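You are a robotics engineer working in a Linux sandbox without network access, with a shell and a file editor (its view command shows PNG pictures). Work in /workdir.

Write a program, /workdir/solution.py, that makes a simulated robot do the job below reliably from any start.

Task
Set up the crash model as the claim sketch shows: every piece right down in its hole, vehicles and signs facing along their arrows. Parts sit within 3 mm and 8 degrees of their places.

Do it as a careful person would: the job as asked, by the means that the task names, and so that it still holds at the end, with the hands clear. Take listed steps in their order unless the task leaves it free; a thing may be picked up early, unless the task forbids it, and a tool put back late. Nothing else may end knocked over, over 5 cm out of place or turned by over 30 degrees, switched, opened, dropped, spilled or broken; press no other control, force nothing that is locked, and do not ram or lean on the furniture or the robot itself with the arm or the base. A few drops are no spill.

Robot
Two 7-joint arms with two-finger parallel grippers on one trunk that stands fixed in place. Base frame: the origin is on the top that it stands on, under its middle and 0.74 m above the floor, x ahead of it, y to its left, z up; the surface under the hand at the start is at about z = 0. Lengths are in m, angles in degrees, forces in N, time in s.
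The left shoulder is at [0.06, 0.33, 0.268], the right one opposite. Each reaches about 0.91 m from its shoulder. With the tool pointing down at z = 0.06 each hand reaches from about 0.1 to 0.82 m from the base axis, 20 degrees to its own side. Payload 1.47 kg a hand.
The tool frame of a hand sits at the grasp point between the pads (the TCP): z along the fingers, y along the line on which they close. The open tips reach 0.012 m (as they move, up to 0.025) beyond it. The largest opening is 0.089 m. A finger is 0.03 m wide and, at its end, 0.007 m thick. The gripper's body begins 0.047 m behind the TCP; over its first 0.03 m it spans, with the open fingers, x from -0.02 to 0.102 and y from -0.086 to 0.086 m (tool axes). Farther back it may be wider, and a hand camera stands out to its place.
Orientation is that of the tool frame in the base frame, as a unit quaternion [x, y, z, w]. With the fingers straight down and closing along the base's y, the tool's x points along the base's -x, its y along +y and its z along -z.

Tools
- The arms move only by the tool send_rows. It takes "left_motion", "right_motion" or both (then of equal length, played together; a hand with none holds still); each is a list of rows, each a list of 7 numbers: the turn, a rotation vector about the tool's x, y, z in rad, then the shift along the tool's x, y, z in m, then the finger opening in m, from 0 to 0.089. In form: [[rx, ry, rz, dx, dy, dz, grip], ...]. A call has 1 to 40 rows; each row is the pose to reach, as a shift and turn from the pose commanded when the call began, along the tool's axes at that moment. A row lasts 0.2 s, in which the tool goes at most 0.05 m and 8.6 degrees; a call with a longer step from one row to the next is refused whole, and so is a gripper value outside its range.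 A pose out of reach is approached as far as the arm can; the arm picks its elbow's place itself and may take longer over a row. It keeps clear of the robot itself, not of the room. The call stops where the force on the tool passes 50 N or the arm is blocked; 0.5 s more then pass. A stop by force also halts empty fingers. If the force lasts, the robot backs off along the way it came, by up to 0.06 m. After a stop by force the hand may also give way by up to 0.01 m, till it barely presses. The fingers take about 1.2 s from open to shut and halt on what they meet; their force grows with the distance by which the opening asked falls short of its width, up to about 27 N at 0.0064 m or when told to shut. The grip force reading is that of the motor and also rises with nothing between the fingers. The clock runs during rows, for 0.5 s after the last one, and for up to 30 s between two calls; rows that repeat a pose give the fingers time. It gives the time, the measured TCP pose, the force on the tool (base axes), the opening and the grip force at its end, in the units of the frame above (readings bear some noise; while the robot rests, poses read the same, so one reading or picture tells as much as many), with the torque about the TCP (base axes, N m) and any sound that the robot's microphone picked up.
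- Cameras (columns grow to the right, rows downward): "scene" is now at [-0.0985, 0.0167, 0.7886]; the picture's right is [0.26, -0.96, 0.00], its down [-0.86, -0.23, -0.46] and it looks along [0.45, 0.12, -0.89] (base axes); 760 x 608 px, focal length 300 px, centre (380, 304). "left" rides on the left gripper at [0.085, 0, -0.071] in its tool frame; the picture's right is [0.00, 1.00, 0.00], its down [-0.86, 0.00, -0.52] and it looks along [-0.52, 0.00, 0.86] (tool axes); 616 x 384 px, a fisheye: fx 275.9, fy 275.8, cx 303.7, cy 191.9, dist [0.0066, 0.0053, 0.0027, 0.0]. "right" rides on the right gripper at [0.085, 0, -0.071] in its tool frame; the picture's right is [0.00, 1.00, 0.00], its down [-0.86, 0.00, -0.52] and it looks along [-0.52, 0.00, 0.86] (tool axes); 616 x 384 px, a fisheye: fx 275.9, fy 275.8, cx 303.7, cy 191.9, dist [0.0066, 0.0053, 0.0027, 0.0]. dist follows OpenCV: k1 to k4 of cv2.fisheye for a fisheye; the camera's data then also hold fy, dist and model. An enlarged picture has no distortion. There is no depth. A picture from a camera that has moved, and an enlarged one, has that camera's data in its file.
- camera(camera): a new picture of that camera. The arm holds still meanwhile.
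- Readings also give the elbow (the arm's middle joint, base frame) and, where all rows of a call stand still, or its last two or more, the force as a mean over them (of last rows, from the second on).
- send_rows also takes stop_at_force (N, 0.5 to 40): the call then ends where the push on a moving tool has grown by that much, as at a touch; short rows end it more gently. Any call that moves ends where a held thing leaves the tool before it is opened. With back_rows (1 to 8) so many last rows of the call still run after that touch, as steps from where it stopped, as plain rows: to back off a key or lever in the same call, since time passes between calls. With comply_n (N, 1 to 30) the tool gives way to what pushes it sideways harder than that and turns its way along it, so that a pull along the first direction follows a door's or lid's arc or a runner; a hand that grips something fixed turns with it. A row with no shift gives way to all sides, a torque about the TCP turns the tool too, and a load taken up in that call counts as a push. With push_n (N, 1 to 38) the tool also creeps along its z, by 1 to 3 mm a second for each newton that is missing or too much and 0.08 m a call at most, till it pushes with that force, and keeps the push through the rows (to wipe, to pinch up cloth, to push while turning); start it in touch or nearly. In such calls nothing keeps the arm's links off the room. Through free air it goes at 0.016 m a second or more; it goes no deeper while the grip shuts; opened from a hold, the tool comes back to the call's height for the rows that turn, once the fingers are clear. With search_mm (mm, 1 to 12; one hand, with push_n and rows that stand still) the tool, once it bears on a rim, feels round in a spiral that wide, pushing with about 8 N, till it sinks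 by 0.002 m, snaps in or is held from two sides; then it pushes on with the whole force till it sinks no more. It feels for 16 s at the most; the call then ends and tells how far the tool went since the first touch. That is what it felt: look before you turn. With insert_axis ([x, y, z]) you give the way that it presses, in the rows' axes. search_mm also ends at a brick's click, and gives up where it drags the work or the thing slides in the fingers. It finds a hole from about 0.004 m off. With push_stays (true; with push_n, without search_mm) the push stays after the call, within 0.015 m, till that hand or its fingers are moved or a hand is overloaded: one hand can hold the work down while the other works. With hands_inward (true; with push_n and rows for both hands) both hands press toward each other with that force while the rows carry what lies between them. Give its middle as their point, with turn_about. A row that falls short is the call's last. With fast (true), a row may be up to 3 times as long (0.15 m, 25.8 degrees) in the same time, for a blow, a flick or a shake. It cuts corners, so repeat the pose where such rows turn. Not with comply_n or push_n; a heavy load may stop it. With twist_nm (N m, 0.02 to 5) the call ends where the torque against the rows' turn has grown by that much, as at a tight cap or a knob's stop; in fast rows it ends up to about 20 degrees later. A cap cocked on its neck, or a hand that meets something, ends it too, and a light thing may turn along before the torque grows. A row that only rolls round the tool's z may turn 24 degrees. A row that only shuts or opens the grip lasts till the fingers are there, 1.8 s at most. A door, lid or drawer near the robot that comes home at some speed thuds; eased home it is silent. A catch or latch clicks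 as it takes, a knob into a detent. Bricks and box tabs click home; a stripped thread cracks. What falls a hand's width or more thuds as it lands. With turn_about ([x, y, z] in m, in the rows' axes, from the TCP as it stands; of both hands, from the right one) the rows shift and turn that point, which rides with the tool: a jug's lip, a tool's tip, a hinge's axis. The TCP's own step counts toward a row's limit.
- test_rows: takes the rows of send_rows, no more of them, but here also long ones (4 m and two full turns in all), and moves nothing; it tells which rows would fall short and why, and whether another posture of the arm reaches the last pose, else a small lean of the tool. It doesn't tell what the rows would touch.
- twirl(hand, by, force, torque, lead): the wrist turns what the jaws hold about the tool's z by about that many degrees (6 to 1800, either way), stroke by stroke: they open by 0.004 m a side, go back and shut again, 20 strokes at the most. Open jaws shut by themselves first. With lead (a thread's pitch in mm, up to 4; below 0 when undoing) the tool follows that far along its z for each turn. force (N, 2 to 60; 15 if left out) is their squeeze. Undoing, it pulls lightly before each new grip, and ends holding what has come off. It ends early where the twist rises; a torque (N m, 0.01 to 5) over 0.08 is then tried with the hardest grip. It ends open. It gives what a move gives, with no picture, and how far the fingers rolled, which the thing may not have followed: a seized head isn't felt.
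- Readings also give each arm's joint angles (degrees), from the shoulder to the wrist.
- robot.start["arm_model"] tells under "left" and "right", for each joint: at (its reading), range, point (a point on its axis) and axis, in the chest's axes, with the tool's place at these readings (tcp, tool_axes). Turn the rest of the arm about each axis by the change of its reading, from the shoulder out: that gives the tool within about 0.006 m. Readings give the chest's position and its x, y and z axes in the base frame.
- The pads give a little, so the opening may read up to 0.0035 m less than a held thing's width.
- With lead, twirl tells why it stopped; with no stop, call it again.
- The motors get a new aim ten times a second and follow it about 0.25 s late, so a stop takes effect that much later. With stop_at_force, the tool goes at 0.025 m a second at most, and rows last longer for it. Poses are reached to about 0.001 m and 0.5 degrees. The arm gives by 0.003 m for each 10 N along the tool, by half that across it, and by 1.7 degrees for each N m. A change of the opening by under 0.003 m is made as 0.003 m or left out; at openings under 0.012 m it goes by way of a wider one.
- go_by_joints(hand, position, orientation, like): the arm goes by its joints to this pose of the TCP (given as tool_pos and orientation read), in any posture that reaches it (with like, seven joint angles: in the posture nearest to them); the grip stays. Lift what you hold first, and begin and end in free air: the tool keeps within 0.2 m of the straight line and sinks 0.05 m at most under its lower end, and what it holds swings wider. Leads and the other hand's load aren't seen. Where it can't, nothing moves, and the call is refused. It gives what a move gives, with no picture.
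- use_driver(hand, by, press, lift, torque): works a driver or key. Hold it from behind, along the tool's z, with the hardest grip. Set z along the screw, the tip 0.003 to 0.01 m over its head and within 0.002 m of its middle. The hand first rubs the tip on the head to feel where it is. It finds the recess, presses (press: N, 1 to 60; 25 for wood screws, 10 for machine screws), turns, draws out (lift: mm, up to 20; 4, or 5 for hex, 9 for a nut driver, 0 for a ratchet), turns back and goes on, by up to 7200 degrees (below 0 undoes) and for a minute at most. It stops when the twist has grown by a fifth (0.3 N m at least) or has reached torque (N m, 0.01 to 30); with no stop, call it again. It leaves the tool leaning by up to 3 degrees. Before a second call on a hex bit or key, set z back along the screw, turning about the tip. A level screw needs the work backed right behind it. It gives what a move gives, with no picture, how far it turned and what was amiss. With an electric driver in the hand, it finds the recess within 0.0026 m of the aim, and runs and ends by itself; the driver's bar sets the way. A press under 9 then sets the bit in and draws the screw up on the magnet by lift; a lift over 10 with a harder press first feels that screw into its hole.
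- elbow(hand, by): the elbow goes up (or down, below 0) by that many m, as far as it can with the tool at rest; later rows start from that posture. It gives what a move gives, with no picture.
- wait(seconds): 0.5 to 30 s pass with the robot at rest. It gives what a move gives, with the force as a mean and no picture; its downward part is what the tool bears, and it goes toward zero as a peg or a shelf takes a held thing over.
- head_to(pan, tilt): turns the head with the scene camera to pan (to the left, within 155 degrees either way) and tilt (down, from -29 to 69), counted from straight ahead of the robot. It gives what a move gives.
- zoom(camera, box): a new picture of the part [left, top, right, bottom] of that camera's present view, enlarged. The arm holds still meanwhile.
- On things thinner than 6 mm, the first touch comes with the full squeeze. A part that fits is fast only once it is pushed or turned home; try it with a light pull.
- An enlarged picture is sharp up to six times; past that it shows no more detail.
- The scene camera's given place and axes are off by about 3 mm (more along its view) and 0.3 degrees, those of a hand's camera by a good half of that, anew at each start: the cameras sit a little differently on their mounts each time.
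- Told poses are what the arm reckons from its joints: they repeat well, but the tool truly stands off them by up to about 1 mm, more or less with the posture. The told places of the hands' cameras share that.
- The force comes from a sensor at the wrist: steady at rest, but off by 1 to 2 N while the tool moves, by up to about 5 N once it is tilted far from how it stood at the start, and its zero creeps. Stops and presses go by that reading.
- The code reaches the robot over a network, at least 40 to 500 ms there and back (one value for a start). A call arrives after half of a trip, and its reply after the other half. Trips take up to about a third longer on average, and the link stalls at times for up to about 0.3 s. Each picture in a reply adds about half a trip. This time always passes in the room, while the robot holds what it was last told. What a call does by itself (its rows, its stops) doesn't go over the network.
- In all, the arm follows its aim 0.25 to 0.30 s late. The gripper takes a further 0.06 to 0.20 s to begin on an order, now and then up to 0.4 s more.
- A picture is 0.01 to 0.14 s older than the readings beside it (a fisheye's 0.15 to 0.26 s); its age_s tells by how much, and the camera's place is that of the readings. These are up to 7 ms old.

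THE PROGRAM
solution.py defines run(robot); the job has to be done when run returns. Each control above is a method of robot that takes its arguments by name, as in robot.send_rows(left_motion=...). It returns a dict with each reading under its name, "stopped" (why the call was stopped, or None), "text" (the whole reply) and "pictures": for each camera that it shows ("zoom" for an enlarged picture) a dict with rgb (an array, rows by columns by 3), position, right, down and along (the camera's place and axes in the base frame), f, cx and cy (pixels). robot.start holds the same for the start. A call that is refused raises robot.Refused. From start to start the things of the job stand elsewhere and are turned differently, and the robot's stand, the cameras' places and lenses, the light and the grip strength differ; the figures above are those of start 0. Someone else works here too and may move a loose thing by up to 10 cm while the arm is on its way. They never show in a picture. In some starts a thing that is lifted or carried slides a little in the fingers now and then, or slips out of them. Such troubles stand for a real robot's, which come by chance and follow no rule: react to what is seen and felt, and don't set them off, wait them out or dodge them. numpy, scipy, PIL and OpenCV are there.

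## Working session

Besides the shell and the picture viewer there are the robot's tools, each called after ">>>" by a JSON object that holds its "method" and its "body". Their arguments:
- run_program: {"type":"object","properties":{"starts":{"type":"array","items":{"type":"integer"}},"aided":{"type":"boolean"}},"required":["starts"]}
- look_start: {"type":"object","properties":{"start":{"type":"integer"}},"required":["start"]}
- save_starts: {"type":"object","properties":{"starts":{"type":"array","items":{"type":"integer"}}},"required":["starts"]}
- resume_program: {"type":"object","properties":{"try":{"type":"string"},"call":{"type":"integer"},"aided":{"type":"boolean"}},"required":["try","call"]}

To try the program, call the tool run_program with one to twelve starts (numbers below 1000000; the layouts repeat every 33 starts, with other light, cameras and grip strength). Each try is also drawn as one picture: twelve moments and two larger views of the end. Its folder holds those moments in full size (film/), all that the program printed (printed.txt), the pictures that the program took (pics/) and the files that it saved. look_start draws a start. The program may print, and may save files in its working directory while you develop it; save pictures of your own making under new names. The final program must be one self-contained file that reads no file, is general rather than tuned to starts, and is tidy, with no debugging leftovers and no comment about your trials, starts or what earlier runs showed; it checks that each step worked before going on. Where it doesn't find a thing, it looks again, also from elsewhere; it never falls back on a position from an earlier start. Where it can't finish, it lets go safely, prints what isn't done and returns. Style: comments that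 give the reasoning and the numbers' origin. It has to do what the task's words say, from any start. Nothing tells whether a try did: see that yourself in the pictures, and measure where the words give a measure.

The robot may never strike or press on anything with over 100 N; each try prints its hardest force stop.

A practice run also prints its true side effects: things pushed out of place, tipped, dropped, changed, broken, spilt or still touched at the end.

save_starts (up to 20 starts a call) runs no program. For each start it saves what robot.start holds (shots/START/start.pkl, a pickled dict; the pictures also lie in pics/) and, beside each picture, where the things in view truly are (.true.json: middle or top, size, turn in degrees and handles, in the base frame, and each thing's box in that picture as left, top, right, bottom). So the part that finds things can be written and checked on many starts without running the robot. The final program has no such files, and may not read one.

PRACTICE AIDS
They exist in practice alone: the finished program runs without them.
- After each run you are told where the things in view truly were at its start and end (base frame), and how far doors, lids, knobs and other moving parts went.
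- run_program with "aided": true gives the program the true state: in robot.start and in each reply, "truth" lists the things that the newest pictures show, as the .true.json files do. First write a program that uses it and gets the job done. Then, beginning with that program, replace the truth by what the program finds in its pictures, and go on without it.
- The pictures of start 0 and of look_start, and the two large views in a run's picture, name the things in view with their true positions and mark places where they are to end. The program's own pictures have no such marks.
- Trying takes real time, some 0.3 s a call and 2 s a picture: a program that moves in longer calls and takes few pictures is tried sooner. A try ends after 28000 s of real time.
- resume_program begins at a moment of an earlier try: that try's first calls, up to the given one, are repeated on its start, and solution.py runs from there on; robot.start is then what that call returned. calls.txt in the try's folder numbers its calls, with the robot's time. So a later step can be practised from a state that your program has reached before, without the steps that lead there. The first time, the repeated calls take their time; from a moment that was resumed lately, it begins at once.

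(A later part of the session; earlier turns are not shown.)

```bash
cd /workdir && wc -l src/*.py && cat src/a_geom.py src/b_shapes.py
```

```text
  204 src/a_geom.py
  169 src/b_shapes.py
  263 src/c_vision.py
  132 src/d_find.py
  137 src/e_body.py
  314 src/f_world.py
  253 src/g_arm.py
  283 src/i_survey.py
    9 src/z_run.py
 1764 total
"""Sets up the crash model as the claim sketch shows it.

Every thing of the job is known by its shape, as a union of coloured convex solids. A thing is
found by its colours and then measured by its edges. The sketch is read for the hole and the
heading of each piece. Each piece is then looked at closely, taken with a grip that also suits
its hole, measured in the fingers together with the board, eased in, and checked.

Lengths are in m and angles in rad, except in the shapes, which are in mm.
"""
from functools import cached_property, lru_cache, partial
from itertools import product

import cv2
import numpy as np
from scipy.ndimage import gaussian_filter
from scipy.optimize import linear_sum_assignment
from scipy.spatial import ConvexHull
from scipy.spatial.transform import Rotation

cv2.setNumThreads(1)

MM = 0.001
DEG = np.pi / 180
X, Y, Z = np.eye(3)


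# ---------------------------------------------------------------- poses

def turn(vector):
    """Rotation matrix of a rotation vector (or of many)."""
    return Rotation.from_rotvec(vector).as_matrix()


def turn_of(matrix):
    """Rotation vector of a rotation matrix (or of many)."""
    return Rotation.from_matrix(matrix).as_rotvec()


def pose(rotation=np.eye(3), position=(0, 0, 0)):
    """4 x 4 pose; stacks of rotations or positions give a stack of poses."""
    rotation, position = np.asarray(rotation, float), np.asarray(position, float)
    T = np.zeros(np.broadcast_shapes(rotation.shape[:-2], position.shape[:-1]) + (4, 4))
    T[..., :3, :3], T[..., :3, 3], T[..., 3, 3] = rotation, position, 1
    return T


def inverse(T):
    back = np.swapaxes(T[..., :3, :3], -1, -2)
    return pose(back, -(back @ T[..., :3, 3:])[..., 0])


def carry(T, points):
    """Points given in the frame T, in the frame that T is given in."""
    points = np.asarray(points, float)
    shift = T[..., :3, 3] if points.ndim == 1 else T[..., None, :3, 3]
    return points @ np.swapaxes(T[..., :3, :3], -1, -2) + shift


def shifted(T, shift):
    return pose(T[..., :3, :3], T[..., :3, 3] + shift)


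def nudged(T, step, centre):
    """T turned by step[3:] about the point `centre`, then shifted by step[:3]."""
    R = turn(step[..., 3:])
    return pose(R @ T[:3, :3], R @ (T[:3, 3] - centre) + centre + step[..., :3])


def norm(v):
    return np.linalg.norm(v, axis=-1)


def unit(v):
    v = np.asarray(v, float)
    return v / np.maximum(norm(v), 1e-12)[..., None]


def angle_between(A, B):
    """Angle of the turn from pose (or rotation) A to B."""
    trace = (A[..., :3, :3] * B[..., :3, :3]).sum((-1, -2))
    return np.arccos(np.clip((trace - 1) / 2, -1, 1))


def yaw_of(T):
    return np.arctan2(T[1, 0], T[0, 0])


def frame_along(z):
    """Some rotation whose z axis is z."""
    x = unit(np.cross(X if abs(z[0]) < 0.9 else Y, z))
    return np.column_stack([x, np.cross(z, x), z])


def sphere(count):
    """Evenly spread directions (a Fibonacci spiral)."""
    k = np.arange(count) + 0.5
    z, around = 1 - 2 * k / count, k * np.pi * (3 - 5 ** 0.5)
    return np.column_stack([np.sqrt(1 - z * z) * np.cos(around), np.sqrt(1 - z * z) * np.sin(around), z])


def grid(*axes):
    return np.stack(np.meshgrid(*axes, indexing="ij"), -1).reshape(-1, len(axes))


# ---------------------------------------------------------------- shapes

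DIRECTIONS = sphere(200)


class Solid:
    """The convex hull of some points (mm), in one colour."""

    def __init__(self, colour, points):
        self.colour = COLOUR_INDEX[colour]
        self.hull = ConvexHull(np.asarray(points, float) * MM)
        self.corners = self.hull.points[self.hull.vertices]
        _, distinct = np.unique(np.round(self.hull.equations, 5) + 0.0, axis=0, return_index=True)
        self.planes = self.hull.equations[distinct].astype(np.float32)

    def enter(self, origin, rays):
        """How far along each ray the solid is entered; inf where it is missed."""
        normals = self.planes[:, :3]
        outside = normals @ np.atleast_2d(origin).astype(np.float32).T + self.planes[:, 3:]
        closing = -normals @ np.atleast_2d(rays).astype(np.float32).T
        closing[np.abs(closing) < 1e-9] = -1e-9
        t = outside / closing
        near = np.where(closing > 0, t, 0).max(0)
        far = np.where(closing < 0, t, np.inf).min(0)
        return np.where(near < far, near, np.inf)

    def edge_points(self, pitch):
        """Rows of: point on an edge, the edge's direction, the normals of its two faces."""
        hull, rows = self.hull, []
        normals = hull.equations[:, :3]
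        for face, k in product(range(len(normals)), range(3)):
            other = hull.neighbors[face, k]
            if other > face and normals[face] @ normals[other] < 0.99999:
                a, b = hull.points[np.delete(hull.simplices[face], k)]
                count = int(norm(b - a) / pitch + 0.6)
                rest = [*unit(b - a), *normals[face], *normals[other]]
                rows += [[*(a + (b - a) * (i + 0.5) / count), *rest] for i in range(count)]
        return np.array(rows).reshape(-1, 12)


class Shape:
    """A rigid thing: a list of (colour, points), and the spacing (mm) at which edges are read."""

    def __init__(self, parts, pitch=1.0):
        self.solids = [Solid(*part) for part in parts]
        self.pitch = pitch * MM
        self.colours = np.array([solid.colour for solid in self.solids] + [UNKNOWN])
        corners = np.vstack([solid.corners for solid in self.solids])
        self.corners = corners[ConvexHull(corners).vertices]
        self.centre = (corners.min(0) + corners.max(0)) / 2
        self.radius = norm(self.corners - self.centre).max()
        self.aspects = {}

    def cast(self, origin, rays):
        """Distance to the first solid along each ray, and its index (-1: none)."""
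        t = np.array([solid.enter(origin, rays) for solid in self.solids])
        nearest = t.min(0)
        return nearest, np.where(np.isfinite(nearest), t.argmin(0), -1)

    @cached_property
    def edges(self):
        rows = [solid.edge_points(self.pitch) for solid in self.solids]
        return np.vstack(rows), np.repeat(np.arange(len(rows)), [len(r) for r in rows])

    def aspect(self, index, count=120):
        """What shows from DIRECTIONS[index]: evenly spread points, their colours, the whole area."""
        if index not in self.aspects:
            frame = frame_along(DIRECTIONS[index])
            flat = self.corners @ frame
            low, high = flat.min(0), flat.max(0)
            k = np.arange(5 * count)[:, None]
            spread = (0.5 + k * [0.7548777, 0.5698403]) % 1        # the R2 low-discrepancy sequence
            start = np.column_stack([low[:2] + spread * (high - low)[:2], np.full(len(k), high[2] + MM)]) @ frame.T
            t, which = self.cast(start, -DIRECTIONS[index])
            hits = np.flatnonzero(which >= 0)
            area = np.prod((high - low)[:2]) * len(hits) / len(k)
            hits = np.resize(hits, count)
            self.aspects[index] = start[hits] - t[hits, None] * DIRECTIONS[index], self.colours[which[hits]], area
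        return self.aspects[index]


def box(xs, ys, zs):
    return grid(xs, ys, zs)


def prism(outline, ys):
    """An outline in x and z, drawn out along y."""
    return np.array([(x, y, z) for x, z in outline for y in ys], float)


def lathe(*rings, sides=20):
    """A round part about z from (radius, height) pairs."""
    around = (np.arange(sides) + 0.5) * 2 * np.pi / sides
    return np.array([(r * np.cos(a), r * np.sin(a), z) for r, z in rings for a in around])


def bevelled(points, by):
    low, high = points.min(0), points.max(0)
    core = (low + high) / 2 + (points - (low + high) / 2) * (1 - 2 * by / (high - low))
    return np.vstack([core + sign * by * axis for axis in (X, Y, Z) for sign in (1, -1)])


# ---------------------------------------------------------------- the things of the job

# Colours as the cameras show them on a well lit face.
COLOURS = {
    "red": (165, 32, 35), "blue": (32, 62, 140), "white": (200, 200, 197), "yellow": (195, 160, 25),
    "orange": (205, 92, 25), "pink": (200, 45, 125), "green": (45, 112, 52), "brown": (85, 55, 33),
    "cream": (205, 195, 140), "grey": (128, 130, 135), "peg": (62, 63, 67), "black": (28, 28, 30),
    "wood": (184, 143, 98), "desk": (122, 106, 83), "road": (76, 79, 82), "lawn": (105, 142, 84),
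    "paving": (165, 165, 156), "sand": (200, 188, 150), "brick": (150, 70, 54), "pond": (100, 150, 195),
    "paper": (195, 195, 190), "pale road": (135, 137, 142), "pale lawn": (145, 180, 135),
    "pale sand": (195, 183, 158), "pale paving": (180, 181, 180),
}
COLOUR_INDEX = {name: index for index, name in enumerate(COLOURS)}
UNKNOWN = len(COLOURS)

# All sizes are measured from close pictures. A piece's origin is where its peg's axis meets the
# board when it is right down; z is up. Vehicles point along x and signs face along x.
PEG_LENGTH = 9 * MM


def peg(top=0.0):
    return "peg", np.vstack([box((-4, 4), (-4, 4), (-7.6, top)), box((-2.8, 2.8), (-2.8, 2.8), (-9,))])


def vehicle(colour, length, waist, cabin, roof, pillars, extra=()):
    """`cabin`: x of its rear and front at the waist, then at the roof. `pillars`: x between side windows."""
    end = length / 2
    rear, front, roof_rear, roof_front = cabin
    body = [(-end, 3), (end, 3), (end, waist - 3.2), (end - 7.1, waist), (-end, waist)]
    house = [(rear, waist), (front, waist), (roof_front, roof), (roof_rear, roof)]
    parts = [peg(3), (colour, bevelled(prism(body, (-13, 13)), 0.9)),
             (colour, bevelled(prism(house, (-12.05, 12.05)), 0.9)), *extra]
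    sill, lintel = waist + 2.15, roof - 2.25

    def wall(z):
        return np.interp(z, (waist, roof), (rear, roof_rear)), np.interp(z, (waist, roof), (front, roof_front))

    for which, out in ((0, -0.2), (1, 0.2)):        # rear window and windscreen
        glass = [(wall(z)[which] + k * out, z) for z in (waist + 1.3, lintel) for k in (1, -1)]
        parts.append(("black", prism(glass, (-10, 10))))
    low, high = ([wall(z)[0] + 2, *pillars, wall(z)[1] - 1.9] for z in (sill, lintel))
    for k in range(len(pillars) + 1):
        pane = [(low[k] + 0.95, sill), (low[k + 1] - 0.95, sill), (high[k + 1] - 0.95, lintel), (high[k] + 0.95, lintel)]
        parts.append(("black", prism(pane, (-12.2, 12.2))))
    for x, side in product((-0.31 * length, 0.31 * length), (1, -1)):
        for shade, radius, ys in (("black", 5.46, (9.75, 13.8)), ("grey", 3, (13.5, 14.1))):
            disc = lathe((radius, side * ys[0]), (radius, side * ys[1]), sides=14)
            parts.append((shade, disc[:, [0, 2, 1]] + (x, 0, 5.45)))
    for side in (1, -1):
        parts.append(("cream", box((end - 1, end + 0.4), (side * 5.6, side * 10.7), (waist - 7.3, waist - 4.5))))
    return Shape(parts)


def post(colour, height, *parts):
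    return Shape([peg(), (colour, lathe((6.9, 0), (6.9, 8.1), (2.3, 10.4))), (colour, lathe((2.3, 10.3), (2.3, height))),
                  *parts])


def sign(outline, *faces):
    """A plate with this outline (y, z about its middle, 52 mm up); `faces`: (colour, share) on its front."""
    def plate(share, xs):
        return prism(np.array(outline) * share, xs)[:, [1, 0, 2]] + (0, 0, 52.1)
    print_ = [(colour, plate(share, (2.4, 2.65 + 0.05 * k))) for k, (colour, share) in enumerate(faces)]
    return post("grey", 54 + min(z for _, z in outline), ("grey", plate(1, (-2.6, 2.6))), *print_)


def hydrant():
    nozzle = lathe((2.3, -7.4), (2.3, 7.4), sides=12)
    return Shape([peg(), ("red", lathe((7.9, 0), (7.9, 2.1), (5.9, 3))), ("red", lathe((5.9, 2.5), (5.9, 17.9))),
                  ("red", lathe((5.9, 17.7), (6.9, 18.8), (4.4, 23.7), (1, 26))),
                  ("red", nozzle[:, [2, 0, 1]] + (0, 0, 13.9)), ("red", nozzle[:, [0, 2, 1]] + (0, 0, 13.9))], 0.7)


SHAPES = {
    "car": vehicle("red", 68, 13.9, (-24.1, 14.8, -17.6, 6.3), 23, (-5.5,)),
    "pickup": vehicle("blue", 74, 15.9, (-5.8, 18.8, -4.9, 12.1), 26.9, (),
                      [("black", box((-34.1, -8.1), (-10.5, 10.5), (15, 16.2)))]),
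    "van": vehicle("white", 72, 16.9, (-35.9, 25.6, -35.1, 17.4), 30, (-17.7, -0.35)),
    "bus": vehicle("yellow", 87.9, 17.95, (-43.95, 30.9, -43.7, 28.1), 33.95, np.arange(6) * 10.27 - 33.6),
    "marker": post("pink", 39, ("pink", lathe((2.3, 37.5), (6.9, 37.9), (6.9, 50), (3.9, 53)))),
    "hydrant": hydrant(),
    "barrel": Shape([peg(), ("black", lathe((9, 0), (9, 3.05))), ("orange", lathe((7.55, 3.05), (7.5, 22.1), (6.7, 23))),
                     ("white", lathe((7.77, 8.1), (7.77, 11.15))), ("white", lathe((7.77, 15.15), (7.77, 18.2)))], 0.7),
    "stop sign": sign(lathe((14.35, 0), sides=8)[:, :2], ("red", 0.9)),
    "speed sign": sign(grid((-11.1, 11.1), (-13.1, 13.1)), ("black", 0.98), ("white", 0.91)),
    "school sign": sign([(17, 0), (0, 17), (-17, 0), (0, -17)], ("black", 0.98), ("yellow", 0.9)),
    "tree": post("brown", 23, ("green", lathe((6.2, 21.6), (13.4, 26), (15.3, 31), (16.1, 38), (15.3, 45), (12.8, 51),
                                              (8.2, 56), (3.6, 59.3)))),
    "lamp": post("black", 54.2, ("cream", lathe((6.65, 54.2), (6.65, 64.3))),
                 ("black", lathe((6.8, 64.3), (6.8, 66.1), (1.2, 72)))),
}

# The board's and the sketch's map share axes: x to the right and y up on the sketch. Rows: x, y, turn.
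HOLES = [(-110, 105, 0), (-150, 70, 0), (-66, 70, 0), (-22, 88, 0), (22, 88, 0), (110, 105, 0), (72, 70, 0),
         (150, 70, 0), (12, 32, 0), (-110, 22, 0), (125, 22, 0), (-110, -22, 0), (-40, -22, 0), (33, -30, 15),
         (125, -22, 0), (-150, -70, 0), (-66, -70, 0), (-110, -105, 0), (22, -105, 0), (72, -70, 0),
         (150, -70, 0), (125, -105, 0)]
HOLE_POSES = np.array([pose(turn(Z * a * DEG), (x * MM, y * MM, 0)) for x, y, a in HOLES])
BOARD_TOP, HOLDER_TOP = 20 * MM, 18 * MM


def street_map(road, lawn, paving, sand):
    """The crossing as rectangles (colour, xs, ys, layer); a higher layer is printed over a lower."""
    patches = [(road, (-180, 180), (-135, 135), 0)]
    for ground, sx, sy in ((lawn, -1, 1), (paving, 1, 1), (sand, -1, -1), (lawn, 1, -1)):
        patches += [("white", (45.05 * sx, 180 * sx), (45.05 * sy, 135 * sy), 1),
                    (ground, (54.2 * sx, 180 * sx), (54.2 * sy, 135 * sy), 2)]
    patches += [("white", (53.9, 72.25), (y - 3.42, y + 3.42), 1) for y in np.arange(-3, 4) * 12.22]
    for s in (1, -1):
        patches += [("white", (-43.15 * s, -2.85 * s), (54.25 * s, 57.7 * s), 1),
                    ("yellow", (-0.96, 0.96), (60 * s, 135 * s), 1)]
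        patches += [("yellow", (75 * s, 180 * s), ys, 1) for ys in ((0.85, 2.5), (-2.3, -0.68))]
    return patches


def printed(patches):
    return [(colour, box(xs, ys, (-0.01, 0.01 + 0.01 * layer))) for colour, xs, ys, layer in patches]


def board_shape():
    patches = street_map("road", "lawn", "paving", "sand") + [("brick", (130.1, 176.2), (92.15, 130.3), 3)]
    pond = np.vstack([lathe((14, -0.01), (14, 0.04), sides=12) + (x, y, 0) for x in (-161, -144) for y in (-114.8, -105.6)])
    return Shape([("paper", box((-180, 180), (-135, 135), (-20, 0))), *printed(patches), ("pond", pond)], 2.5)


BOARD = board_shape()
# The holes that both holders have.
HOLDER_HOLES = np.array([(3, 95, 0), (-52, 35, 0), (57.5, 35, 0), (5, -25, 0), (57.5, -25, 0), (30, -85, 0)])
HOLDER = Shape([("brown", box((-85, 85), (-120, 120), (-18, 0))), *printed([("wood", (-85, 85), (-120, 120), 0)]),
                *printed([("brown", (x - 4.7, x + 4.7), (y - 4.7, y + 4.7), 1) for x, y, _ in HOLDER_HOLES])], 3)

# The sketch and the leaflet are A3 sheets that lean back. A stand's origin is on the desk under the
# middle of the sheet's lower edge. The map is printed at 0.9 of the board's size.
SHEET = pose(turn(X * 60 * DEG), Z * 3 * MM)
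MAP = SHEET @ pose(position=Y * 130 * MM) @ np.diag([0.9, 0.9, 1, 1])
PAPER = ("paper", carry(SHEET, box((-210, 210), (0, 299), (-2, 0)) * MM) / MM)
MAP_COLOURS = ("pale road", "pale lawn", "pale paving", "pale sand")
MAP_PRINT = [(colour, carry(MAP, points * MM) / MM) for colour, points in printed(street_map(*MAP_COLOURS))]
SKETCH, LEAFLET = Shape([PAPER, *MAP_PRINT], 4), Shape([PAPER], 4)
# Paper alone would match any white thing behind the desk; the desk before it pins it down.
LEAFLET_AND_DESK = Shape([PAPER, ("desk", box((-240, 240), (-45, 40), (-1, 0)))])


def arrow(tail, tip, head, width):
    """Shaft and head of an arrow along x."""
    return [grid((tail, tip - head), (-0.18 * width, 0.18 * width)), [(tip - head, -width / 2), (tip - head, width / 2), (tip, 0)]]


def symbol(kind):
    """How the sketch draws a kind, heading along x: points (mm on the map) and their colours."""
    disc = lathe((8.5, 0))[:, :2]
    colour, outline = {
        "car": ("red", None), "pickup": ("blue", None), "van": ("white", None), "bus": ("yellow", None),
        "marker": ("pink", disc), "hydrant": ("red", disc), "barrel": ("orange", disc), "tree": ("green", disc),
        "lamp": ("black", disc), "stop sign": ("red", lathe((11.4, 0), sides=8)[:, :2]),
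        "speed sign": ("white", grid((-8, 8), (-8, 8))), "school sign": ("yellow", [(11, 0), (0, 11), (-11, 0), (0, -11)]),
    }[kind]
    if outline is None:
        end = SHAPES[kind].corners[:, 0].max() / MM
        ink = "white" if colour in ("red", "blue") else "black"
        layers = [(colour, grid((-end, end), (-13.5, 13.5))), *((ink, part) for part in arrow(-20.3, 25.7, 12.3, 17))]
    else:
        layers = [*(("black", part) for part in arrow(0, 27, 9, 12) if "sign" in kind), (colour, outline)]
    flat = Shape([(shade, prism(part, (0, 1 + k))[:, [0, 2, 1]]) for k, (shade, part) in enumerate(layers)])
    points = grid(np.arange(-45, 46.0), np.arange(-14, 15.0), (0,)) * MM
    which = flat.cast(points + Z, -Z)[1]
    return points[which >= 0], flat.colours[which[which >= 0]]
```

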